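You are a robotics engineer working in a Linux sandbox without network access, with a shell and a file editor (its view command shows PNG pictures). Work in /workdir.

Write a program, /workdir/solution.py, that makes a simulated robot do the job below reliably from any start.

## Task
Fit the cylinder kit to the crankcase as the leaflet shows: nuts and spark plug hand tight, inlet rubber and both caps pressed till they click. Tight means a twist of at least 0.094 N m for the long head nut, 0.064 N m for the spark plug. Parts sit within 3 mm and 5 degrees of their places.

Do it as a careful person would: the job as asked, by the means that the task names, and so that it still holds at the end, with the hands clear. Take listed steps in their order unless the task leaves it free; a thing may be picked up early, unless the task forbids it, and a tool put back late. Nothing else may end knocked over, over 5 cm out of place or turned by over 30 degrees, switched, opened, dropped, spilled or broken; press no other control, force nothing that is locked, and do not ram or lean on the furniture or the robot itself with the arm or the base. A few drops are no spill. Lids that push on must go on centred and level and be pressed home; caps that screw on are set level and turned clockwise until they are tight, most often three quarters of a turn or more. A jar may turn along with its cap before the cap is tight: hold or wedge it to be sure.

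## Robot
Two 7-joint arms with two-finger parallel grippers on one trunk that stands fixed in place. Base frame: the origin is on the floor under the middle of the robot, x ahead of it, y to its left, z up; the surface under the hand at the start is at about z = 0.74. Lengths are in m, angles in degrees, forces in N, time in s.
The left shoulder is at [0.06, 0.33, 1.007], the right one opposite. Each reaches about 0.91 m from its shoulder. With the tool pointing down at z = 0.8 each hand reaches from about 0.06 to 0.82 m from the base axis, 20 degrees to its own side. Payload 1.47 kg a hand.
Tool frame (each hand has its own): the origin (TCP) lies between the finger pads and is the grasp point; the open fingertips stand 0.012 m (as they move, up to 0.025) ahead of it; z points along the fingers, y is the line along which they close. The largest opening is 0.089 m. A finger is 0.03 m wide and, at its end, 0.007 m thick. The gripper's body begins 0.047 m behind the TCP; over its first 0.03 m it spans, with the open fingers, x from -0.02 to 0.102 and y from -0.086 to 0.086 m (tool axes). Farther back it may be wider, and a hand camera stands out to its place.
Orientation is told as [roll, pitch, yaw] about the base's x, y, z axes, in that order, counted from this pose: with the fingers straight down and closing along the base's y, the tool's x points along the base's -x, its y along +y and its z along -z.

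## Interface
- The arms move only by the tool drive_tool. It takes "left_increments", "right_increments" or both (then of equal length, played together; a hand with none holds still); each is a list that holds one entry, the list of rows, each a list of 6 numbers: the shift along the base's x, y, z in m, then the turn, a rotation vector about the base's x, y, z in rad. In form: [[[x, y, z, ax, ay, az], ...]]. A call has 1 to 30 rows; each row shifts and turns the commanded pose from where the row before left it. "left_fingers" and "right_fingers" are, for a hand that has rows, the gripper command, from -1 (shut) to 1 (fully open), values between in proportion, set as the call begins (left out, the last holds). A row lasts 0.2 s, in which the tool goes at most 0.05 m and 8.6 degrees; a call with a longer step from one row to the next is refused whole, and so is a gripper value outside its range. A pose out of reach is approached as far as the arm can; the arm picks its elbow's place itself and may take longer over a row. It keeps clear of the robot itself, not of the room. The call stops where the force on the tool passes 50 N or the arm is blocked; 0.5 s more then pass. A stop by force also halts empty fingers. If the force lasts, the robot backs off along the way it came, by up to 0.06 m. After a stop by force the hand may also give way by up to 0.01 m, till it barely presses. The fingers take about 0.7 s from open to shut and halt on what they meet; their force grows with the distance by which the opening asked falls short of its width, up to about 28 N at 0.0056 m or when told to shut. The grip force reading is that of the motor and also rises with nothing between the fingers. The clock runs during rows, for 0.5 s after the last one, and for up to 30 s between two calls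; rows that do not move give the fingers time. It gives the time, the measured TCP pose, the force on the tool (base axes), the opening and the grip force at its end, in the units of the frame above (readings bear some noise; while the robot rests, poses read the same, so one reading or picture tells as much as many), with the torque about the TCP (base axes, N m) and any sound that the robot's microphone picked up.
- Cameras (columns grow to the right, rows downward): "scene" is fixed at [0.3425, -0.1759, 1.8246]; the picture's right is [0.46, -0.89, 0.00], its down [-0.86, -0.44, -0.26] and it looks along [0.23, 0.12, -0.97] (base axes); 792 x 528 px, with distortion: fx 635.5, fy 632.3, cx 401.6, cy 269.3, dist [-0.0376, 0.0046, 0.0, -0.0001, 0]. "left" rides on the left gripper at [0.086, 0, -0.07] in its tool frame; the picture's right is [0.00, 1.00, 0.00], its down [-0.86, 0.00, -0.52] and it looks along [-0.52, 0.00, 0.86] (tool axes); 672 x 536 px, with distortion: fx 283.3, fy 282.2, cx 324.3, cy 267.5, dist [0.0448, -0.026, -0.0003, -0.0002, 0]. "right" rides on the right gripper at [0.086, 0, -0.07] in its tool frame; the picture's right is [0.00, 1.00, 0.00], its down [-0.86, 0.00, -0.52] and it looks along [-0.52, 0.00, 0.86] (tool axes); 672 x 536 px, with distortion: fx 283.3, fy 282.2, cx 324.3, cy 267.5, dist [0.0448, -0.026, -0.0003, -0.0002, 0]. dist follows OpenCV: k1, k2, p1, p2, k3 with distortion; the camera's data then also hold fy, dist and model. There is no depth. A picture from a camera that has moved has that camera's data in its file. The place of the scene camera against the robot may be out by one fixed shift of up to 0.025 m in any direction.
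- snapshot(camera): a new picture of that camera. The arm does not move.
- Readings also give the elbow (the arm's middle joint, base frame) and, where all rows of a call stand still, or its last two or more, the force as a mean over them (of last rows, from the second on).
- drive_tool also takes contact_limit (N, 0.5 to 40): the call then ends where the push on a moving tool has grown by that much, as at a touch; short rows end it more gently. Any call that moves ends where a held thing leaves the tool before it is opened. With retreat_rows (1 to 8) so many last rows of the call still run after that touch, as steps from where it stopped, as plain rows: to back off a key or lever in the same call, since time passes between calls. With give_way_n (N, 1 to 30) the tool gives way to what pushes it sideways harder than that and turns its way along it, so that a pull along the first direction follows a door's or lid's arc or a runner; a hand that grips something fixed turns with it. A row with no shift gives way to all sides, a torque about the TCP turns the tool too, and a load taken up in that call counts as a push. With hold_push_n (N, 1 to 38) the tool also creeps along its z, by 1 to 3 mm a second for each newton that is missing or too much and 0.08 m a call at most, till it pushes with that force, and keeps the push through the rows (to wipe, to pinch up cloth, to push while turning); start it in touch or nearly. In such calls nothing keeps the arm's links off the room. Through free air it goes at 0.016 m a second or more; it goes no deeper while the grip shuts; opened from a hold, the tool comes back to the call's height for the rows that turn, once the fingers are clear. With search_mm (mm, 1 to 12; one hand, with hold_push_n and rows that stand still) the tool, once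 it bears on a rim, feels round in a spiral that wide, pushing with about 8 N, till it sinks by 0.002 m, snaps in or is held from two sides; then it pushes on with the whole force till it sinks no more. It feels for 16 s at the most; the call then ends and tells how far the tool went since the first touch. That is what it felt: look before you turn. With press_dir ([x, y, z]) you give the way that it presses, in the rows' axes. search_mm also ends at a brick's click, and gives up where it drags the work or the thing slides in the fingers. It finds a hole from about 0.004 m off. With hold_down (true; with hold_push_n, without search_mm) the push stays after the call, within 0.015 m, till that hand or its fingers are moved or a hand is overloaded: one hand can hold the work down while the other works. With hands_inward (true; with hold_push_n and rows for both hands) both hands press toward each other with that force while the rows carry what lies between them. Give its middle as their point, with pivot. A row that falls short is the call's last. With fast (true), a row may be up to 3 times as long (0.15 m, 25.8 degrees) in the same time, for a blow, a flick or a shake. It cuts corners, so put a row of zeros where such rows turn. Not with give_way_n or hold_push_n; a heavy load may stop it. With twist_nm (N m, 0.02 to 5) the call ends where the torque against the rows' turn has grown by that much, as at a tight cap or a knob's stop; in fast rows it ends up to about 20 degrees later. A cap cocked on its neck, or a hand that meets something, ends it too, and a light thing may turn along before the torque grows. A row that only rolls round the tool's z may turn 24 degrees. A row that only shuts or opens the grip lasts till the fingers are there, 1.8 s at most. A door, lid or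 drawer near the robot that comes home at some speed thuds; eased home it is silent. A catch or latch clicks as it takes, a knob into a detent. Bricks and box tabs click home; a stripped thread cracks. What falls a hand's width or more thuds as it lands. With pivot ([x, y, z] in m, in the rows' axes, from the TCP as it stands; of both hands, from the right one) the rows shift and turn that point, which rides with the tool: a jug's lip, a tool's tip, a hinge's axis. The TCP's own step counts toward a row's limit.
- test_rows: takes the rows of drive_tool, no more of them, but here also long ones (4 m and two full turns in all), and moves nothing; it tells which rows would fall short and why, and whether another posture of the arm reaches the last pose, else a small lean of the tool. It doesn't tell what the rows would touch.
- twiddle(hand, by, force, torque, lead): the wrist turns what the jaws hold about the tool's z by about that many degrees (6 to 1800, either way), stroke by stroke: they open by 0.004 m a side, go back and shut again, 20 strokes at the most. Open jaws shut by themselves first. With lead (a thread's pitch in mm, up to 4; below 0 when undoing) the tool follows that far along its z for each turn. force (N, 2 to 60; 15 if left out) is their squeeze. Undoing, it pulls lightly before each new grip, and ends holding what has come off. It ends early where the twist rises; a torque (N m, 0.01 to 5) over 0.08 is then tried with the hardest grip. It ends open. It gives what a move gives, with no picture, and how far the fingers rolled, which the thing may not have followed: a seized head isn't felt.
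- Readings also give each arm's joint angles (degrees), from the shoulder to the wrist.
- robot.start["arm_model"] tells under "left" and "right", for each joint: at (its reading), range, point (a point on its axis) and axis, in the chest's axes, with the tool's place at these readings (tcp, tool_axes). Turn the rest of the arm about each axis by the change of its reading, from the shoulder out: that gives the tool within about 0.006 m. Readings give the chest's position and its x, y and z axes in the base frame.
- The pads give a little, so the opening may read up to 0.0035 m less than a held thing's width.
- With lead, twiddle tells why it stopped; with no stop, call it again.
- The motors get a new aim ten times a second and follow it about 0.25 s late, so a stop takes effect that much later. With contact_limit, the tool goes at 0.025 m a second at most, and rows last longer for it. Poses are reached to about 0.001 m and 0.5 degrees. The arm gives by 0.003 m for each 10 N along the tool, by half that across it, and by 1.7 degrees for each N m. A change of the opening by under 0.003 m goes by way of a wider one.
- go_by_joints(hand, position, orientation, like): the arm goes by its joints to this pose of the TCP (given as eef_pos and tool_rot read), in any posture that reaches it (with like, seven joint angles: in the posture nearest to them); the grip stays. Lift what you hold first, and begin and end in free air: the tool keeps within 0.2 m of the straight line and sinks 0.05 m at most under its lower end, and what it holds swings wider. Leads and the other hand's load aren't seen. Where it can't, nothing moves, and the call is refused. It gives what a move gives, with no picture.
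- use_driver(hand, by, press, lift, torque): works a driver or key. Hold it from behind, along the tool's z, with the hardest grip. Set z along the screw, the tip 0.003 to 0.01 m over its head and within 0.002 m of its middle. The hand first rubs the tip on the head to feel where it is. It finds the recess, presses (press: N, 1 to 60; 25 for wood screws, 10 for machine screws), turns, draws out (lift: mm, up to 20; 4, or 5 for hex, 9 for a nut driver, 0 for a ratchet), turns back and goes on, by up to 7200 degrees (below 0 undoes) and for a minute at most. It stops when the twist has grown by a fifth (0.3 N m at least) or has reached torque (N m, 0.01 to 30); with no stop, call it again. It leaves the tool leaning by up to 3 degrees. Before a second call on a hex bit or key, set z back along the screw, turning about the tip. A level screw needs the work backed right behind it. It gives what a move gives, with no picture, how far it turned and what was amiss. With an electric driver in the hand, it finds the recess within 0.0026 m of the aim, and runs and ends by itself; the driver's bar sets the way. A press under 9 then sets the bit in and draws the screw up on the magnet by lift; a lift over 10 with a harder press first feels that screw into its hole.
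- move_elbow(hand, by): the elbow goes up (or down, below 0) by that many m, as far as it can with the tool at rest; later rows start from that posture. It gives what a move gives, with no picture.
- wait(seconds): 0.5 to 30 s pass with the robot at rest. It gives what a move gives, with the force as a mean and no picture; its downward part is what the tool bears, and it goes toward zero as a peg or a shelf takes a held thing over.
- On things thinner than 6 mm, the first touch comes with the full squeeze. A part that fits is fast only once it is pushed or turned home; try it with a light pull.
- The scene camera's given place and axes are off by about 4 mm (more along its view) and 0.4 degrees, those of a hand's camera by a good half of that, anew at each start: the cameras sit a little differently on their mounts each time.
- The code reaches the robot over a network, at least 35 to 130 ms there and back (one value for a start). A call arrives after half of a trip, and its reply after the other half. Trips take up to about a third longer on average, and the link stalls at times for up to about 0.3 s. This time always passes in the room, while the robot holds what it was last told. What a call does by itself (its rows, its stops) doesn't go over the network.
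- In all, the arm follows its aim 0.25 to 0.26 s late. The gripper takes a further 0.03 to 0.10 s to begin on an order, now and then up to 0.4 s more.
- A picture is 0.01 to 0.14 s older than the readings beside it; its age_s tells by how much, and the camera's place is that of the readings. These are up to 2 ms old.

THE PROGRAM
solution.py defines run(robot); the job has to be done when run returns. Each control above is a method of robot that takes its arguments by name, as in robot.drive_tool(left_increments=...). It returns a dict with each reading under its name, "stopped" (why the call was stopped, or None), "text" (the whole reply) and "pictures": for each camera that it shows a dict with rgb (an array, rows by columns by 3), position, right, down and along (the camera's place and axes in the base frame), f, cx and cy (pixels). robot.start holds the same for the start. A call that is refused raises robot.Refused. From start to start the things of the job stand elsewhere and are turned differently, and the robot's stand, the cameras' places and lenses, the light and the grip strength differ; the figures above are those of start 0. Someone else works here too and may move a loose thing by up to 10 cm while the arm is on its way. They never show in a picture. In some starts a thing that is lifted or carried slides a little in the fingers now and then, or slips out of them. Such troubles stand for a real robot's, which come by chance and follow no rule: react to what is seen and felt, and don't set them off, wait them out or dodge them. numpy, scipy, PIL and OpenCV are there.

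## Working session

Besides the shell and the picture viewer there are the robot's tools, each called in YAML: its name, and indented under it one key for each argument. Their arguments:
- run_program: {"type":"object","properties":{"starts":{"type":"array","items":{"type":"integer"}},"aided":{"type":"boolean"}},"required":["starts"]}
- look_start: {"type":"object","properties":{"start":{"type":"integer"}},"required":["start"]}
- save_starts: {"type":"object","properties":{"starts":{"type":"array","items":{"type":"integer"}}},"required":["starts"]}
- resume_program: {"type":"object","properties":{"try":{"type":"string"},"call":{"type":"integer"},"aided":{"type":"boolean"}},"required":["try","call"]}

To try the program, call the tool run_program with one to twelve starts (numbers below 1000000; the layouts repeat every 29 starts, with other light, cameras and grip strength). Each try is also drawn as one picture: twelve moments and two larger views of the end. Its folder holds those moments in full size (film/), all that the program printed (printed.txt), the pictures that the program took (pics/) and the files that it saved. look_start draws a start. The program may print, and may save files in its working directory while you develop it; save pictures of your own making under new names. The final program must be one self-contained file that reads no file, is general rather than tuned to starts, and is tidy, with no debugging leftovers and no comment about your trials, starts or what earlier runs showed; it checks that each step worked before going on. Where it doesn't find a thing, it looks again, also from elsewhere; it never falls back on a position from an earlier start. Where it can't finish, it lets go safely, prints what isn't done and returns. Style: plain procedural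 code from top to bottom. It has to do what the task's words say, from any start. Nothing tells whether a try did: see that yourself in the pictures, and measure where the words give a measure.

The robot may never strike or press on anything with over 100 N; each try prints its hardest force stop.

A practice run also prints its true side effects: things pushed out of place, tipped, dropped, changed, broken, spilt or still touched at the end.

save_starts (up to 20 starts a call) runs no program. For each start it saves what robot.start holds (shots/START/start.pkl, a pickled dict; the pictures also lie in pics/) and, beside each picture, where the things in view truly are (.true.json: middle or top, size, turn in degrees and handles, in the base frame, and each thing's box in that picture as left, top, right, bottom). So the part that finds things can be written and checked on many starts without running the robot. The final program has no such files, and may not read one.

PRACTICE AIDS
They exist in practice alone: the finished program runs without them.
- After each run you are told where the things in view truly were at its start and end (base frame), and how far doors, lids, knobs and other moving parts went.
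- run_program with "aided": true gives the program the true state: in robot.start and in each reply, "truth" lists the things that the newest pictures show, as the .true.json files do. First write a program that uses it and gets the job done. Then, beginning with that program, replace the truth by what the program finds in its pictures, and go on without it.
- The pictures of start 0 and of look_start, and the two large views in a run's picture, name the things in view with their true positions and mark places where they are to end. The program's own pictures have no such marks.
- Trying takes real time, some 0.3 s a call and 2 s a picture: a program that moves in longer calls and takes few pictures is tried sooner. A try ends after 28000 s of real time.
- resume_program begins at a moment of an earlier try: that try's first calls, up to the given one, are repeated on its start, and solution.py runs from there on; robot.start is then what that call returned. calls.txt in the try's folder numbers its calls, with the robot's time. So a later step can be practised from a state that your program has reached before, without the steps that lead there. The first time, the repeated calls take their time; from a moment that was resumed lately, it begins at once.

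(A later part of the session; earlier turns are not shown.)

```bash
cd /workdir; cat src/f_room.py src/g_survey.py
```

```text
# ---------------------------------------------------------------- room to move

CORNER, FLOOR_SIZE = np.array([0.0, -0.95]), (1200, 1800)      # the relief: heights on cells of 1 mm


def cells(points):
    index = ((points[..., :2] - CORNER) / MM + 0.5).astype(int)
    return index[..., 0].clip(0, FLOOR_SIZE[0] - 1), index[..., 1].clip(0, FLOOR_SIZE[1] - 1)


def patches(item):
    """For each hull of the thing, the cells that it covers and its top on them."""
    if item.relief is None:
        item.relief = []
        for planes, corners in zip(item.body.hulls, item.body.corners):
            i, j = cells(corners)
            window = np.s_[i.min():i.max() + 1, j.min():j.max() + 1]
            x, y = np.ogrid[window]
            top, bottom = corners[:, 2].max(), corners[:, 2].min()
            for nx, ny, nz, d in planes:
                level = (d - nx * (CORNER[0] + x * MM) - ny * (CORNER[1] + y * MM)) / (nz if abs(nz) > 1e-6 else 1e-6)
                top, bottom = (np.minimum(top, level), bottom) if nz >= -1e-6 else (top, np.maximum(bottom, level))
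            item.relief.append((window, np.where(top >= bottom, top, 0).astype(np.float32)))
    return item.relief


def relief(things):
    """The height of those things and of what stands round the table."""
    heights = np.full(FLOOR_SIZE, TABLE, np.float32)
    if WORLD.table:
        table = WORLD.table
        (_, near, _), (wall, basket, laundry) = cells(np.array(
            [[0, table.right + 0.015], [table.front + 0.17, table.left + 0.042], [0, table.left + 0.075]]))
        heights[:, :wall], heights[near:, basket:], heights[near:, laundry:] = 3, TABLE + 0.088, TABLE + 0.11
    for item in things:
        for window, top in patches(item):
            np.maximum(heights[window], top, out=heights[window])
    return heights


def widened(heights, by):
    shape = cv2.MORPH_ELLIPSE if by < 8 else cv2.MORPH_RECT
    return cv2.dilate(heights, cv2.getStructuringElement(shape, (2 * by + 1,) * 2))


def skyline(by):
    """The widened relief, with room above the table for a part that stands where it is not known to."""
    return np.maximum(widened(relief(everything()), by), TABLE + 0.07)


def headroom(heights, T, points):
    """By how much the points, carried by each of the poses T, stay above the heights."""
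    world = points @ np.swapaxes(T[..., :3, :3], -1, -2) + T[..., None, :3, 3]
    return (world[..., 2] - heights[cells(world)]).min(-1)


def skin(boxes, pace):
    """Points on the faces of the boxes."""
    points = []
    for low, high in boxes:
        grid = np.stack(np.meshgrid(*[np.linspace(a, b, int((b - a) / pace) + 2) for a, b in zip(low, high)]), -1)
        points.append(grid[((grid == low) | (grid == high)).any(-1)])
    return np.vstack(points)


def hand_points(hand, width):
    """A rough skin of the hand and of what it holds."""
    points, load = skin(gripper_boxes(width), 0.025), LOAD[hand]
    return np.vstack([points, carry(load.T, np.vstack(load.item.shape.corners))]) if load else points


def strain(hand, T, heights=None):
    """0 for poses that the arm takes with ease, 1 at the limit of its reach, of a joint or of its side of the table,
    or with the forearm just clear of the heights."""
    joints, stretch, elbow, wrist = posture(hand, T)
    near = np.linalg.norm((wrist - SHOULDER[hand])[..., :2], axis=-1)
    across = np.maximum(-SIDE[hand] * wrist[..., 1], -SIDE[hand] * T[..., 1, 3] - 0.05)
    apart = np.linalg.norm(T[..., :3, 3] - 0.247 * T[..., :3, 2] - SHOULDER[OTHER[hand]], axis=-1)
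    forearm = np.linspace(wrist, elbow, 7)[:5]
    above = 1 + 0 * near if heights is None else (forearm[..., 2] - heights[cells(forearm)]).min(0)
    return np.max([(stretch - 0.605) / 0.03, (0.2 - near) / 0.07, (np.abs(joints[..., 6]) - 125) / 30,
                   (np.abs(joints[..., 4]) - 70) / 45, (25 - joints[..., 5]) / 17, (joints[..., 5] - 125) / 25,
                   (across - 0.05) / 0.15, (0.29 - apart) / 0.06, (0.095 - above) / 0.03, 0 * near], 0)


def bearings(hand, T):
    """A pose of the tool as seen from the shoulder: distance, azimuth, height, lean (two parts) and yaw."""
    offset = T[:3, 3] - SHOULDER[hand]
    axes = turn(Z, -heading(offset)) @ T[:3, :3]
    lean = unit(np.cross(-Z, axes[:, 2])) * angle(-Z, axes[:, 2])
    yaw = heading(-(Rotation.from_rotvec(-lean, degrees=True).as_matrix() @ axes)[:, 0]) % 360
    return np.array([np.hypot(*offset[:2]), heading(offset), T[2, 3], lean[0], lean[1], yaw])


def from_bearings(hand, b):
    about_z = lambda degrees: Rotation.from_rotvec(degrees[:, None] * Z, degrees=True)
    lean = Rotation.from_rotvec(np.c_[b[:, 3:5], 0 * b[:, 0]], degrees=True)
    T = np.tile(np.eye(4), (len(b), 1, 1))
    T[:, :3, :3] = (about_z(b[:, 1]) * lean * about_z(b[:, 5])).as_matrix() @ DOWN
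    T[:, :3, 3] = np.c_[about_z(b[:, 1]).apply(X)[:, :2] * b[:, :1] + SHOULDER[hand][:2], b[:, 2]]
    return T


def between(a, b):
    """Bearings from a to b, a row of the drive apart."""
    step = b - a
    length = np.linalg.norm([step[0], np.radians(step[1]) * max(a[0], b[0]), step[2]])
    swing = np.linalg.norm([step[3], step[4], step[1] + step[5]])
    return np.linspace(a, b, int(max(length / 0.04, swing / 7.5)) + 2)


def route(hand, *stops):
    """Poses through the stops (bearings), leaning outward wherever the arm would else be too short."""
    path = np.vstack([stops[:1]] + [between(a, b)[1:] for a, b in zip(stops, stops[1:]) if np.abs(a - b).max() > 1e-6])
    for _ in range(25):
        short = posture(hand, from_bearings(hand, path))[1] > 0.637
        if short.any():
            path[short, 4] -= 1.5
    return from_bearings(hand, path)


def follow(hand, poses, width=None):
    rows = [row for a, b in zip([tool(hand), *poses], poses) for row in steps_between(a, b, 0.047)]
    return not drive(hand, rows + STILL, width)


def travel(hand, goal, width=None):
    """Takes the hand up as far as needed, across, and down to the goal. A wide swing is made joint by joint
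    and nearly upright, which keeps the elbow from wandering."""
    start, end = bearings(hand, tool(hand)), bearings(hand, goal)
    swing = np.abs(end - start)[[1, 5]].sum() > 50
    tops = np.array([start, start, end, end])
    if swing:
        tops[1:3, 3:5] *= 20 / np.maximum(np.linalg.norm(tops[1:3, 3:5], axis=1, keepdims=True), 20)
    heights, points = skyline(30 if swing else 15), hand_points(hand, max(opening(hand), width or 0))
    heights[heights > 2] = TABLE
    across = route(hand, *tops)
    lack = (0.03 if swing else 0.015) - headroom(heights, across, points)
    tops[:, 2] = np.maximum(tops[:, 2], (across[:, 2, 3] + lack)[lack > 0].max(initial=0))
    if swing:
        up, down = route(hand, start, *tops[:2])[1:], route(hand, *tops[2:], end)
        there = ((not len(up) or follow(hand, up)) and (jump(hand, down[0]) or follow(hand, route(hand, *tops[1:3])))
                 and follow(hand, [*down[1:-1], goal], width))
    else:
        there = follow(hand, [*route(hand, start, *tops, end)[1:-1], goal], width)
    if not there or not arrived(hand, goal):
        raise Trouble(f'the {hand} hand did not get where it should')


def arrived(hand, goal):
    miss = difference(goal, tool(hand))
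    return np.linalg.norm(miss[:3]) < 12 * MM and np.linalg.norm(miss[3:]) < np.radians(4)


def parking(hand):
    return pose([0.28, SIDE[hand] * 0.44, 1.12], turn(Z, SIDE[hand] * 110) @ DOWN)


def looking(point, yaw, elevation, distance):
    """The pose of the tool from which its camera looks at the point, clear of the fingers."""
    axes = turn(Z, yaw) @ turn(Y, elevation - 68) @ DOWN
    sight = turn(Z, yaw) @ turn(Y, elevation) @ X
    return pose(point - distance * sight - axes @ CAMERA_MOUNT[:3, 3], axes)


def viewpoints(hand, points, elevation, distance, skip=None):
    """The poses from which the hand sees most of the points; from farther off if there are none so near."""
    point = points.mean(0)
    heights, wide, body, screens = skyline(20), skyline(60), hand_points(hand, WIDE), screens_for(point, skip)
    for farther in (0, 0.04, 0.09, 0.15):
        poses = np.array([looking(point, yaw, elevation, distance + farther) for yaw in range(0, 360, 15)])
        poses = poses[(headroom(heights, poses, body) > 0.01) & (strain(hand, poses, wide) < 0.9)]
        if len(poses) > 2:
            break
    shown = np.array([np.mean(~hidden(points, carry(T, CAMERA_MOUNT[:3, 3]), screens)) for T in poses])
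    return list(poses[shown >= 0.8 * shown.max(initial=0)])


def look_from(hand, T):
    travel(hand, T, WIDE)
    return prepare(photograph(hand))
# ---------------------------------------------------------------- looking round

CRANKCASE_SEEN = {}                                            # the crankcase's pose as each hand measures it
OUTLOOKS = ((0.40, 0.36, 70, 15), (0.40, 0.08, 45, 15), (0.56, 0.06, 35, -10), (0.64, 0.12, 170, 15),
            (0.64, 0.36, 180, 15), (0.56, 0.36, -55, -10))     # place, yaw and lean of the left camera
OVERVIEWS = (((0, 0), 0), ((-0.04, 0.07), -15), ((0.03, -0.05), 15))      # shift and swing of the cameras


def use(hand):
    """Makes room for that hand."""
    if not arrived(OTHER[hand], parking(OTHER[hand])):
        travel(OTHER[hand], parking(OTHER[hand]))


def take_stand():
    """Brings both arms into the posture in which they work."""
    for hand in SHOULDER:
        glide(hand, shifted(tool(hand), max(1.12 - tool(hand)[2, 3], 0) * Z), width=WIDE)
        if not jump(hand, parking(hand)):
            travel(hand, parking(hand))


def overview(shift=(0, 0), swing=0):
    """Pictures of the whole table, by each hand of its own half."""
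    views = []
    for hand, side in SIDE.items():
        use(hand)
        for x, y, yaw, lean in OUTLOOKS:
            eye = np.array([x + shift[0], side * (y + shift[1]), 1.09])
            axes = turn(Z, side * (yaw + swing)) @ turn(Y, lean) @ DOWN
            with suppress(Trouble):
                views.append(look_from(hand, pose(eye - axes @ CAMERA_MOUNT[:3, 3], axes)))
    return views


def calibrate(hand, views):
    """Measures how the hand's camera sits on its mount: on the crankcase or, if that is far off, on the hand's board."""
    use(hand)
    target = WORLD.fixtures['crankcase']
    if bearings(hand, target.T)[0] > 0.66:
        target = WORLD.fixtures.get(hand + ' board', target)
    point, views = carry(target.T, [0.01, 0, 0.02]), [v for v in views if v.hand == hand]
    for share, elevation in ((0.02, 50), (0.35, 70), (0.65, 45), (0.98, 60)):
        poses = sorted(viewpoints(hand, point[None], elevation, 0.2, target), key=lambda T: posture(hand, T)[0][6])
        if poses:
            views.append(look_from(hand, poses[int(share * len(poses))]))
    fit(target.shape, target.T, views, (5, 5, 1, 0.2, 0.2, 3), (8, 6, 4, 3, 2, 1.5, 1, 1, 1), calibrate=True)
    found = fit(CRANKCASE, WORLD.fixtures['crankcase'].T, views, (5, 5, 1, 0.2, 0.2, 3), (6, 4, 3, 2, 1.5, 1, 1))
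    CRANKCASE_SEEN[hand] = found.T
    WORLD.fixtures['crankcase'] = thing('crankcase', CRANKCASE, found.T, found.score)
    return views


def survey():
    """Finds the crankcase, what stands round it and the parts."""
    views = []
    for shift, swing in OVERVIEWS:
        views += overview(shift, swing)
        crankcase = find_crankcase(views)
        if crankcase:
            break
    else:
        raise Trouble('the crankcase was not found')
    WORLD.fixtures['crankcase'] = crankcase
    find_surroundings(views)
    views = calibrate('right', views) + calibrate('left', views)
    for name, item in WORLD.fixtures.items():
        WORLD.fixtures[name] = fit_fixture(name, item.shape, [item.T], views)
    find_parts(views)


def close_views(hand, points, yaw, distance, skip=None, elevations=(50, 68, 40, 30)):
    """Two pictures of the points from different sides, the second nearer to that yaw of the hand."""
    views = []
    for aside, elevation in zip((95, 45, 70, 0), elevations):
        poses = viewpoints(hand, points, elevation, distance, skip) if len(views) < 2 else []
        if poses:
            wanted = yaw + (aside if yaw < 180 else -aside)
            with suppress(Trouble):
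                views.append(look_from(hand, min(poses, key=lambda T: abs(bearings(hand, T)[5] - wanted))))
    return views


def look_round(hand, point):
    """Searches round the place where a part went missing."""
    use(hand)
    find_parts([view for yaw in (190, 350) for view in close_views(hand, np.array([[*point[:2], BOARD]]), yaw, 0.28)])


def search(name):
    """Searches the whole table for a part, from more and more places."""
    views, wanted = [], missing(name)
    for shift, swing in OVERVIEWS[::-1]:
        if missing(name) == wanted:
            views += overview(shift, swing)
            find_parts(views)
    if missing(name) == wanted:
        WORLD.mistaken.clear()
        find_parts(views)
```

```bash
cd /workdir; cat src/h_plan.py src/i_handle.py
```

```text
# ---------------------------------------------------------------- choosing hand and hold

SPARE = 8 * MM                                                 # how much wider than a part the fingers are opened


def reliefs(things):
    """The relief as widened for the fingers, the hand, passing by with ease, and the forearm."""
    heights = relief(things)
    return [widened(heights, by) for by in (1, 5, 12, 60)]


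@lru_cache(None)
def hand_skin(width):
    """Fine points on the fingers, both open and holding, and coarser ones on the rest of the hand."""
    shut, wide = gripper_boxes(width + 2 * MM), gripper_boxes(min(width + SPARE, WIDE))
    return skin([*shut[:2], *wide[:4]], 3 * MM), skin(wide[4:], 9 * MM)


def room(maps, tools, width):
    """For poses of the tool: by how much the hand clears everything, and a cost for passing close by."""
    fingers, rest = hand_skin(width)
    clear = np.minimum(headroom(maps[0], tools, fingers), headroom(maps[1], tools, rest) - 2 * MM)
    raised = moved(tools, np.maximum(-clear, 0)[:, None] * Z)
    return clear, 0.6 * (headroom(maps[1], raised, fingers) < -MM) + 0.6 * (headroom(maps[2], raised, rest) < 5 * MM)


def moved(tools, by):
    """The poses, each shifted by its own vector or all by the same."""
    tools = tools.copy()
    tools[:, :3, 3] += by
    return tools


def arm_cost(hand, maps, *tools):
    """What the poses ask of the arm; infinite where it cannot take them all."""
    worst = strain(hand, np.array(tools), maps[3]).max(0)
    return np.where(worst < 1, worst ** 2 + angle(tools[0][:, :3, 2], -Z) / 40, np.inf)


def spun(T, period):
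    return np.array([T @ pose(axes=turn(Z, a)) for a in range(0, 360, period)])


def approach(kind, hold):
    """From how far back the fingers come to the part."""
    nearest = carry(inverse(hold.tool), np.vstack(kind.shape.corners))[:, 2].min()
    return min(fingertip(hold.width) - nearest + 12 * MM, 0.06)


def cheapest(costs, poses, hold):
    return Record(cost=costs.min(), T=poses[costs.argmin()], hold=hold)


def for_both_hands(holds):
    return {(hand, i): hold for hand in SHOULDER for i, hold in enumerate(holds)}


def ways_at(kind, holds, poses, maps):
    """For each of the holds (by hand and name), the best of those poses of the part for taking it up or setting it down."""
    ways = {}
    for key, hold in holds.items():
        tools = poses @ hold.tool
        tools, level = tools[np.abs(tools[:, 2, 1]) < 0.45], poses[np.abs(tools[:, 2, 1]) < 0.45]
        before = [moved(tools, -share * approach(kind, hold) * tools[:, :3, 2]) for share in (0.5, 1)]
        costs = arm_cost(key[0], maps, tools, before[1], moved(tools, 0.025 * Z)) + hold.cost + 8 * tools[:, 2, 1] ** 2
        fair = np.flatnonzero(np.isfinite(costs))
        if len(fair):
            (clear, close), *others = (room(maps, T[fair], hold.width) for T in (tools, *before))
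            clear = np.min([clear] + [c for c, _ in others], 0)
            costs = np.where(clear > 0.1 * MM, costs[fair] + close + np.maximum(2 - clear / MM, 0), np.inf)
            if np.isfinite(costs.min()):
                ways[key] = cheapest(costs, level[fair], hold)
    return ways


def pinches(points, tips):
    """For fingers that close along y with their tips at those places (x, z): the width of the points between them,
    its middle, and a cost that is infinite unless they are held at two faces opposite each other."""
    y, xz = points[:, 1], points[None, :, ::2]
    between = (np.abs(xz[..., 0] - tips[:, :1]) < 16.5 * MM) & (xz[..., 1] < tips[:, 1:])
    low, high = np.where(between, y, 1).min(1), np.where(between, y, -1).max(1)
    faces = [(between & (np.abs(y - side[:, None]) < 0.6 * MM))[..., None] for side in (low, high)]
    start = np.max([np.where(face, xz, 1).min(1) for face in faces], 0)
    end = np.min([np.where(face, xz, -1).max(1) for face in faces], 0)
    touch = (start + end) / 2
    inside = np.minimum(tips[:, 1] - touch[:, 1], 15.5 * MM - np.abs(touch[:, 0] - tips[:, 0]))
    fair = ((end - start).min(1) > -MM) & (inside > 1.5 * MM) & (high - low > 5 * MM) & (high - low < 0.0845)
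    fair &= (tips[:, 1] - points[:, 2].min() < 0.055) & (tips[:, 1] - touch[:, 1] < 0.035)
    costs = np.maximum(5 - inside / MM, 0) / 3 + np.maximum(8 - np.linalg.norm(end - start, axis=1) / MM, 0) / 4
    return high - low, np.c_[touch[:, 0], (low + high) / 2, touch[:, 1]], np.where(fair, costs, np.inf)


def found_holds(item, maps, anywhere=False):
    """Holds for a part however it lies, worked out from its shape: one for each turn and lean of the tool.
    Those that leave its foot free, so that it can be stood on that, come first."""
    centre, axis, holds = middle(item), item.T[:3, 2], {}
    points = item.body.edges[::len(item.body.edges) // 1200 + 1, :3] - centre
    level = heading(item.T[:3, np.abs(item.T[2, :3]).argmin()])
    heights = points[:, 2].min() + MM * np.array([1, 2, 3.5, 6, 10.5, 16, 25, 40, 63])
    for yaw, pitch in product(range(0, 360, 15), (-55, -45, -35, -18, -8, 0, 8, 18, 35, 45, 55)):
        ahead, axes = turn(Z, level + yaw)[:, 0], turn(Z, level + yaw) @ turn(Y, pitch) @ DOWN
        hands = [hand for hand in SHOULDER if anywhere or strain(hand, pose(centre - 0.01 * axes[:, 2], axes)) < 1.3]
        if not hands:
            continue
        tips = np.array([share * (np.ptp(points @ ahead) / 2 + 0.012) * ahead + (height + 15.7 * MM * abs(axes[2, 0])) * Z
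                         for share in np.linspace(-1, 1, 21) for height in heights[heights < points[:, 2].max()]])
        past_foot = tips @ axis - 15.7 * MM * abs(axes[:, 0] @ axis) < (points @ axis).min() + MM
        tips = tips @ axes
        widths, touches, costs = pinches(points @ axes, tips[:, ::2])
        costs += np.abs(touches @ axes.T @ ahead) / 0.01
        ranks = costs + 2.5 * past_foot * (angle(axes[:, 2], -axis) < 60)
        best = Record(rank=7, hold=None)
        for i in np.argsort(ranks)[:60]:
            if ranks[i] < best.rank and costs[i] < 5:
                width = round(widths[i], 3)
                T = pose(centre + axes @ [tips[i, 0], touches[i, 1], tips[i, 2] - fingertip(width)], axes)
                clear = room(maps, T[None], width)[0][0]
                rank = ranks[i] + max(2 - clear / MM, 0)
                if clear > 0.1 * MM and rank < best.rank:
                    best = Record(rank=rank, hold=Record(tool=inverse(item.T) @ T, width=width, cost=1 + costs[i] / 2,
                                                         straight=False, grazes=False))
        holds.update({(hand, (yaw, pitch)): best.hold for hand in hands if best.hold})
    return holds


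def ways_out(item, maps, doubt=False):
    """The ways to take the part up: by its usual holds and, if these are poor or in doubt, by holds found for how it lies."""
    kind = KINDS[item.name]
    ways = ways_at(kind, for_both_hands(kind.holds), spun(item.T, kind.symmetry), maps)
    if doubt or min([way.cost for way in ways.values()], default=9) > 3 or angle(item.T[:3, 2], Z) > 20:
        ways.update(ways_at(kind, found_holds(item, maps), item.T[None], maps))
    return ways


def ways_in(step, holds, *skip):
    """For each of the holds, the best way to put the part in, and how far above its seat it has to be let go."""
    kind, maps, ways = KINDS[step.name], reliefs(everything(*skip)), {}
    spins = spun(step.seat, ROUND if step.thread else kind.symmetry)
    for (hand, i), hold in holds.items():
        tools = WORLD.fixtures['crankcase'].T @ spins @ hold.tool
        costs = arm_cost(hand, maps, tools, moved(tools, (step.entry + 3 * MM) * Z))
        if step.thread:
            costs += np.abs(posture(hand, tools)[0][:, 6]) / 150 if hold.straight else np.inf
        fair = np.flatnonzero(np.isfinite(costs))
        if len(fair):
            clear, close = room(maps, tools[fair], hold.width)
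            rise = np.maximum(MM - clear, 0)
            costs = np.where(rise <= step.drop, costs[fair] + close + rise / 0.05 + (rise > step.entry - MM), np.inf)
            if np.isfinite(costs.min()):
                ways[hand, i] = cheapest(costs, spins[fair], hold)
                ways[hand, i].rise = rise[costs.argmin()]
    return ways


def best_pair(first, second):
    """The hand and hold with which a part is best taken in the first way and left in the second."""
    plans = [Record(key=key, hand=key[0], hold=first[key].hold, take=first[key], leave=second[key], direct=True,
                    leads_on=True, cost=first[key].cost + second[key].cost) for key in first if key in second]
    return min(plans, key=lambda plan: plan.cost, default=None)


def free_spots(kind, heights, most=7):
    """Places on the table or a board with room all round, the nearest to the crankcase first."""
    heights, table = heights[::4, ::4], WORLD.table
    spots = np.dstack([*(CORNER[:, None, None] + np.indices(heights.shape) * 4 * MM), heights])
    inside = on_table(spots) & (spots[..., 0] > table.front + 0.02) & (spots[..., 1] < table.left - 0.02)
    space = 4 * MM * np.max([cv2.distanceTransform(np.uint8(inside & (np.abs(heights - level) < 1.5 * MM)), cv2.DIST_L2, 5)
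                             for level in (TABLE, BOARD)], 0) - 0.7 * kind.size
    reach = np.max([np.linalg.norm(spots[..., :2] - SHOULDER[hand][:2], axis=-1) for hand in SHOULDER], 0)
    far = np.linalg.norm(spots[..., :2] - WORLD.fixtures['crankcase'].T[:2, 3], axis=-1)
    answer = (1 + 12 * np.minimum(space, 0.05) - 3 * np.maximum(reach - 0.66, 0) - far / 2) * (space > 8 * MM)
    return [spots[cell] for cell in peaks(answer, 0.06, most, 0)]


def rights(hold):
    """Whether the part so held can be turned upright."""
    return angle(hold.tool[:3, 2], -Z) < 60 and abs(hold.tool[2, 1]) < 0.02


def stagings(item, axes, takes, onward, maps, sectors):
    """Plans that leave the part, so turned but facing any way, on a free spot. They bear the cost of taking it onward."""
    kind = KINDS[item.name]
    holds = {key: takes[key].hold for key in sorted(takes, key=lambda key: takes[key].cost + abs(takes[key].hold.tool[0, 2]))[:20]}
    for spot in free_spots(kind, relief(everything())) if holds else []:
        poses = np.array([resting(kind.shape, turn(Z, yaw) @ axes, spot) for yaw in range(0, 360, 15)])
        for plan in filter(None, (best_pair(takes, ways_at(kind, holds, some, maps)) for some in np.split(poses, sectors))):
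            costs = onward(plan.leave.T)
            plan.direct, plan.leads_on, plan.cost = False, bool(costs), plan.cost + 2 + min(costs, default=25)
            yield plan


def by_free_spot(item, takes, ways, maps):
    """Plans that set the part down on a free spot: upright if that can be done, else as it lies."""
    kind, usual = KINDS[item.name], {key: way.hold for key, way in ways.items()}
    put = lambda T: [way.cost + ways[key].cost for key, way in ways_at(kind, usual, spun(T, kind.symmetry), maps).items()]
    righting = {key: way for key, way in takes.items() if rights(way.hold)}
    plans = list(stagings(item, np.eye(3), righting, put, maps, 4 if kind.symmetry > 90 else 1))
    if not takes or any(plan.cost < 12 for plan in plans) or plans and angle(item.T[:3, 2], Z) < 20:
        return plans
    clear = thing(item.name, kind.shape, resting(kind.shape, item.T[:3, :3], np.array([0.5, 0, TABLE])))
    holds = {key: hold for key, hold in found_holds(clear, reliefs([]), True).items() if rights(hold)}
    right = lambda T: [way.cost + 8 for way in ways_at(kind, holds, T[None], maps).values()]
    return plans + list(stagings(item, item.T[:3, :3], takes, right, maps, 6))


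def plan_for(item, tried, *ignored):
    """How to take the part next: straight to its place if it is due and that can be done well, else to a free spot.
    What has been tried before costs more, and so does a hand that has yet to look at the part."""
    step, maps, plans = step_for(item), reliefs(everything(item, *ignored)), []
    takes, usual = ways_out(item, maps, tried['left'] + tried['right'] > 2), for_both_hands(KINDS[item.name].holds)
    for key, way in takes.items():
        way.cost += 0.7 * tried[key] + 0.3 * tried[key[0]] ** 2 + (0.5 + 0.3 * tried['looks']) * (not seen_by(key[0], item))
    ways = ways_in(step, usual)
    if step is STEPS[len(WORLD.fitted)]:
        unusual = ways_in(step, {key: way.hold for key, way in takes.items() if key not in usual and rights(way.hold)})
        for way in unusual.values():
            way.cost += 4 if KINDS[item.name].size < 0.07 else 15      # a heavy part swings in a poor hold
        plans += filter(None, [best_pair(takes, ways | unusual)])
    if not plans or plans[0].cost > 5:
        plans += by_free_spot(item, takes, ways, maps)
    for plan in plans:
        plan.item = item
    return min(plans, key=lambda plan: plan.cost, default=None)


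def best_plan(items, tried):
    """The first good plan for one of the parts, else the best."""
    plans = []
    for item in sorted(items, key=lambda item: not item.views):
        if not any(plan.cost < 3.5 for plan in plans):
            plans += filter(None, [plan_for(item, tried)])
    return min(plans, key=lambda plan: plan.cost, default=None)


def promising(plan):
    return bool(plan and plan.leads_on)


def step_for(item):
    return next(step for step in STEPS[len(WORLD.fitted):] if step.name == item.name)


def neighbours(item):
    return [other for other in WORLD.loose if 0 < np.linalg.norm(middle(other) - middle(item)) < 0.16]


def in_the_way(item):
    """The loose parts without which there would be a promising plan for this one."""
    near = neighbours(item)
    if not near or not promising(plan_for(item, Counter(), *near)):
        return []
    return [other for other in near if promising(plan_for(item, Counter(), other))] or near


def shut_in(item):
    """Whether the engine, built up as far as it will be by then, leaves no way to take the part up."""
    crankcase, last = WORLD.fixtures['crankcase'].T, step_for(item)
    built = [thing(step.name, KINDS[step.name].shape, crankcase @ step.seat) for step in takewhile(lambda s: s is not last, STEPS)]
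    return (np.linalg.norm(middle(item) - crankcase[:3, 3]) < 0.25
            and not ways_out(item, reliefs([*WORLD.fixtures.values(), *built])))


def seen_by(hand, item):
    return any(view.hand == hand for view in item.views)
# ---------------------------------------------------------------- taking up and setting down

SQUEEZE, PINCH = 6.5 * MM, 3 * MM                              # how far inside a part's width the fingers are sent


def forget(item):
    WORLD.loose = [other for other in WORLD.loose if other is not item]


def settled(item):
    """The pose nearest to the part's own in which it rests on level ground, and by how much it leans out of that."""
    kind = KINDS[item.name]
    ups = np.array([turn(Z, a) @ rest[2] for rest in kind.rests for a in range(0, 360, kind.symmetry)]) @ item.T[:3, :3].T
    up, centre = ups[ups[:, 2].argmax()], pose(middle(item))
    T = centre @ pose(axes=turn(np.cross(up, Z), angle(up, Z))) @ inverse(centre) @ item.T
    return T, angle(T[:3, 2], item.T[:3, 2]) if kind.symmetry <= 60 else angle(up, Z)


def measured(item, views):
    """The part as the views show it, near where it was last seen. One that barely seems to lean rests level."""
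    kind, screens = KINDS[item.name], screens_for(middle(item), item)
    spin = 0.01 if kind.symmetry == ROUND else 8
    found = fit(kind.shape, item.T, views, (3, 3, 3, 6, 6, spin), screens=screens, axes=item.T[:3, :3])
    level, lean = settled(thing(item.name, kind.shape, found.T))
    yaw = spin if angle(level[:3, 2], Z) < 1 else 8
    flat = fit(kind.shape, level, views, (3, 3, 3, 0.01, 0.01, yaw), (2, 1.5, 1, 1), screens)
    rests = lean < 2.5 or kind.size < 0.03 and (lean < 7 or lean < 20 and flat.evidence > 0.7 * found.evidence)
    return rated(item.name, flat if rests else found, views)


def look_closely(item, hand, yaw):
    """Measures the part afresh. If it is not clearly where it was, whatever is most like it nearby takes its place."""
    point = middle(item)
    use(hand)
    views = close_views(hand, outline(item), yaw, 0.18, item)
    if not views:
        raise Trouble(f'the {item.name} cannot be seen from near by')
    if measured(item, views).score < 0.4:
        views += close_views(hand, outline(item), 360 - yaw, 0.18, item, (78, 58, 40, 30))
    forget(item)
    found = [measured(item, views), candidate(item.name, point, views)]
    if max(other.score for other in found if other) < 0.4:
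        found += [candidate(item.name, spot, views) for spot in seeds(item.name, views, list(map(unexplained, views)), 5)]
    known = len(WORLD.loose)
    accept([measured(other, views) for other in found if other and other.score > 0.1])
    for other in WORLD.loose[known:]:
        other.views = views if np.linalg.norm(middle(other) - point) < 0.04 else []
    if len(WORLD.loose) == known:
        WORLD.mistaken.append(item)
        WORLD.lost = hand, point


def line_up(hand, goal, back, **options):
    """Comes to the goal from back, in stages. Each corrects a smaller share of what is amiss,
    so that the arm's scatter averages out."""
    for stage in range(4):
        here = tool(hand)
        miss = difference(shifted(goal, back * (1 - stage / 4)), here)
        aim = shifted(nudged(here, miss / (stage + 1)), -back / 4)
        if drive(hand, steps_between(here, aim, 3 * MM) + STILL, **options):
            break


def bob(hand, miss, back, play):
    """Bobs the hand back and forth until it comes to rest with no more than play amiss, or touches something."""
    for _ in range(8):
        if np.linalg.norm(miss()) < play or drive(
                hand, [np.r_[0.4 * miss() + back, 0, 0, 0], np.r_[-back, 0, 0, 0]] + STILL, contact_limit=5):
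            break


def lower(hand, depth, push, pace=MM):
    """Goes straight down; tells whether a push of that force stopped it."""
    rows = max(round(depth / pace), 1)
    return bool(drive(hand, [np.r_[-depth / rows * Z, 0, 0, 0]] * rows + STILL, contact_limit=push))


def bear_down(hand, push):
    """Presses straight down with that force. The hand gives way sideways, so that it levers nothing over."""
    drive(hand, 8 * STILL, hold_push_n=push, press_dir=[0, 0, -1], give_way_n=1)


def lift(hand, height):
    glide(hand, shifted(tool(hand), height * Z), 0.008)


def holding(hand):
    return abs(opening(hand) - LOAD[hand].hold.width + MM) < 4 * MM and ROBOT.now[hand + '_grasp_force'] > 1


def take_up(plan):
    """Takes the part as planned, after a last look at it from just behind."""
    item, hand, hold = plan.item, plan.hand, plan.hold
    grip, back = inverse(item.T) @ plan.take.T @ hold.tool, approach(KINDS[item.name], hold)
    use(hand)
    travel(hand, item.T @ grip @ pose([0, 0, -back]), min(hold.width + SPARE, WIDE))
    view, views, item.views = prepare(photograph(hand)), item.views, []
    seen, screens = measured(item, [*views, view]), screens_for(middle(item), item)
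    if best_views([view], middle(item), screens) and not still_there(seen, view, screens):
        raise Trouble(f'the {item.name} is no longer where it was')
    goal = seen.T @ grip
    line_up(hand, goal, -back * goal[:3, 2], contact_limit=5)
    miss = lambda: (goal - tool(hand))[:3, 3]
    if not ROBOT.now['stopped']:
        bob(hand, miss, -1.5 * MM * goal[:3, 2], (0.8 if KINDS[item.name].size < 0.02 else 1.3) * MM)
    if np.linalg.norm(miss()) > 2.5 * MM:
        glide(hand, goal @ pose([0, 0, -back]), 0.008)
        raise Trouble(f'the fingers met something on their way to the {item.name}')
    if hold.grazes:
        set_fingers(hand, hold.width + 3.5 * MM)
        if lower(hand, 4 * MM, 2, 0.5 * MM):
            drive(hand, 4 * STILL, hold_push_n=6)
    set_fingers(hand, hold.width - (PINCH if hold.grazes else SQUEEZE))
    off = difference(inverse(tool(hand)) @ goal, np.eye(4)) * [1, 0, 1, 0, 1, 0]
    LOAD[hand] = Record(item=item, hold=hold, T=nudged(np.eye(4), off) @ inverse(hold.tool), origin=goal @ inverse(hold.tool))
    if not holding(hand):
        LOAD[hand] = None
        set_fingers(hand, hold.width + SPARE)
        glide(hand, goal @ pose([0, 0, -back]), 0.008)
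        raise Trouble(f'the fingers missed the {item.name}')
    forget(item)
    lift(hand, 0.025)
    if not holding(hand):
        raise Trouble('the part slipped from the fingers')


def still_there(item, view, screens):
    """Whether the view shows the part's edges clearly or, along with its colour, faintly."""
    found = fit(item.shape, item.T, [view], (0.3,) * 6, (1.5, 1), screens)
    return found.score > 0.4 or rated(item.name, found, [view]).score > 0.1


def held(hand):
    """The pose of the part in the hand."""
    return tool(hand) @ LOAD[hand].T


def check_load(hand):
    """Measures from a picture how far the part has slid or swung between the pads. Gives the picture."""
    load, view = LOAD[hand], photograph(hand)
    if not holding(hand):
        raise Trouble('the part slipped from the fingers')
    nearest, tip = carry(load.T, np.vstack(load.item.shape.corners))[:, 2].min(), fingertip(load.hold.width)
    pads = tool(hand) @ pose([0, 0, max((nearest + tip) / 2, tip - 0.018)])
    own = inverse(pads) @ held(hand)
    shape, across = placed(load.item.shape, own), unit(np.cross(pads[:3, 1], Z))
    axes, screens = np.c_[across, pads[:3, 1], np.cross(across, pads[:3, 1])], screens_for(held(hand)[:3, 3])
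    firm = fit(shape, pads, [view], (0.15, 0.15, 0.4, 0.1, 0.1, 0.1), (1.5, 1, 1), screens, axes)
    moves = [(slid, 0) for slid in (0, 2.5, 5, 7.5, 10)] + [(0, swung) for swung in (-20, -13, -6, 6, 13, 20)]
    loose = max((fit(shape, pads @ pose(-slid * MM * pads[2, :3], turn(Y, swung)), [view],
                     (0.4 + abs(swung) / 8, 0.15, 2, 0.2, 3, 0.2), (2 + abs(swung) / 6, 2, 1.5, 1, 1, 1), screens, axes)
                 for slid, swung in moves), key=lambda found: found.evidence)
    slid, swung = pads[2, 3] - loose.T[2, 3], angle(loose.T[:3, 2], pads[:3, 2])
    clearer = loose.evidence > 1.15 * max(firm.evidence, 0) + 4 and loose.score > firm.score + 0.15
    if clearer and (slid > 0.7 * MM or slid < -2 * MM or swung > 3):
        load.T = inverse(tool(hand)) @ loose.T @ own
    return view


def let_go(hand):
    """Opens the fingers and draws them up clear of the part."""
    load = LOAD[hand]
    tips = carry(tool(hand), box_corners(gripper_boxes(load.hold.width)[:2]))[..., 2].min()
    top = carry(held(hand), np.vstack(load.item.shape.corners))[:, 2].max()
    LOAD[hand] = None
    set_fingers(hand, min(load.hold.width + SPARE, WIDE))
    lift(hand, min(top - tips + 0.012, 0.045))


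def set_down(hand, T):
    """Sets the part down, feeling for what it is to stand on."""
    item = LOAD[hand].item
    travel(hand, shifted(T, 0.03 * Z) @ inverse(LOAD[hand].T))
    check_load(hand)
    line_up(hand, shifted(T, 6 * MM * Z) @ inverse(LOAD[hand].T), 0.024 * Z, contact_limit=5)
    lower(hand, 8 * MM, 3)
    WORLD.loose.append(thing(item.name, item.shape, held(hand)))
    let_go(hand)


def free_hands():
    """After trouble: puts what a hand still holds back where it came from, and notes where a part went missing."""
    for hand in LOAD:
        for _ in range(2):
            if LOAD[hand] and holding(hand):
                with suppress(Trouble):
                    set_down(hand, LOAD[hand].origin)
        if LOAD[hand]:
            WORLD.lost = hand, held(hand)[:3, 3]
            with suppress(Trouble):
                if holding(hand):
                    lower(hand, 0.3, 4, 3 * MM)
                    let_go(hand)
            LOAD[hand] = None
```

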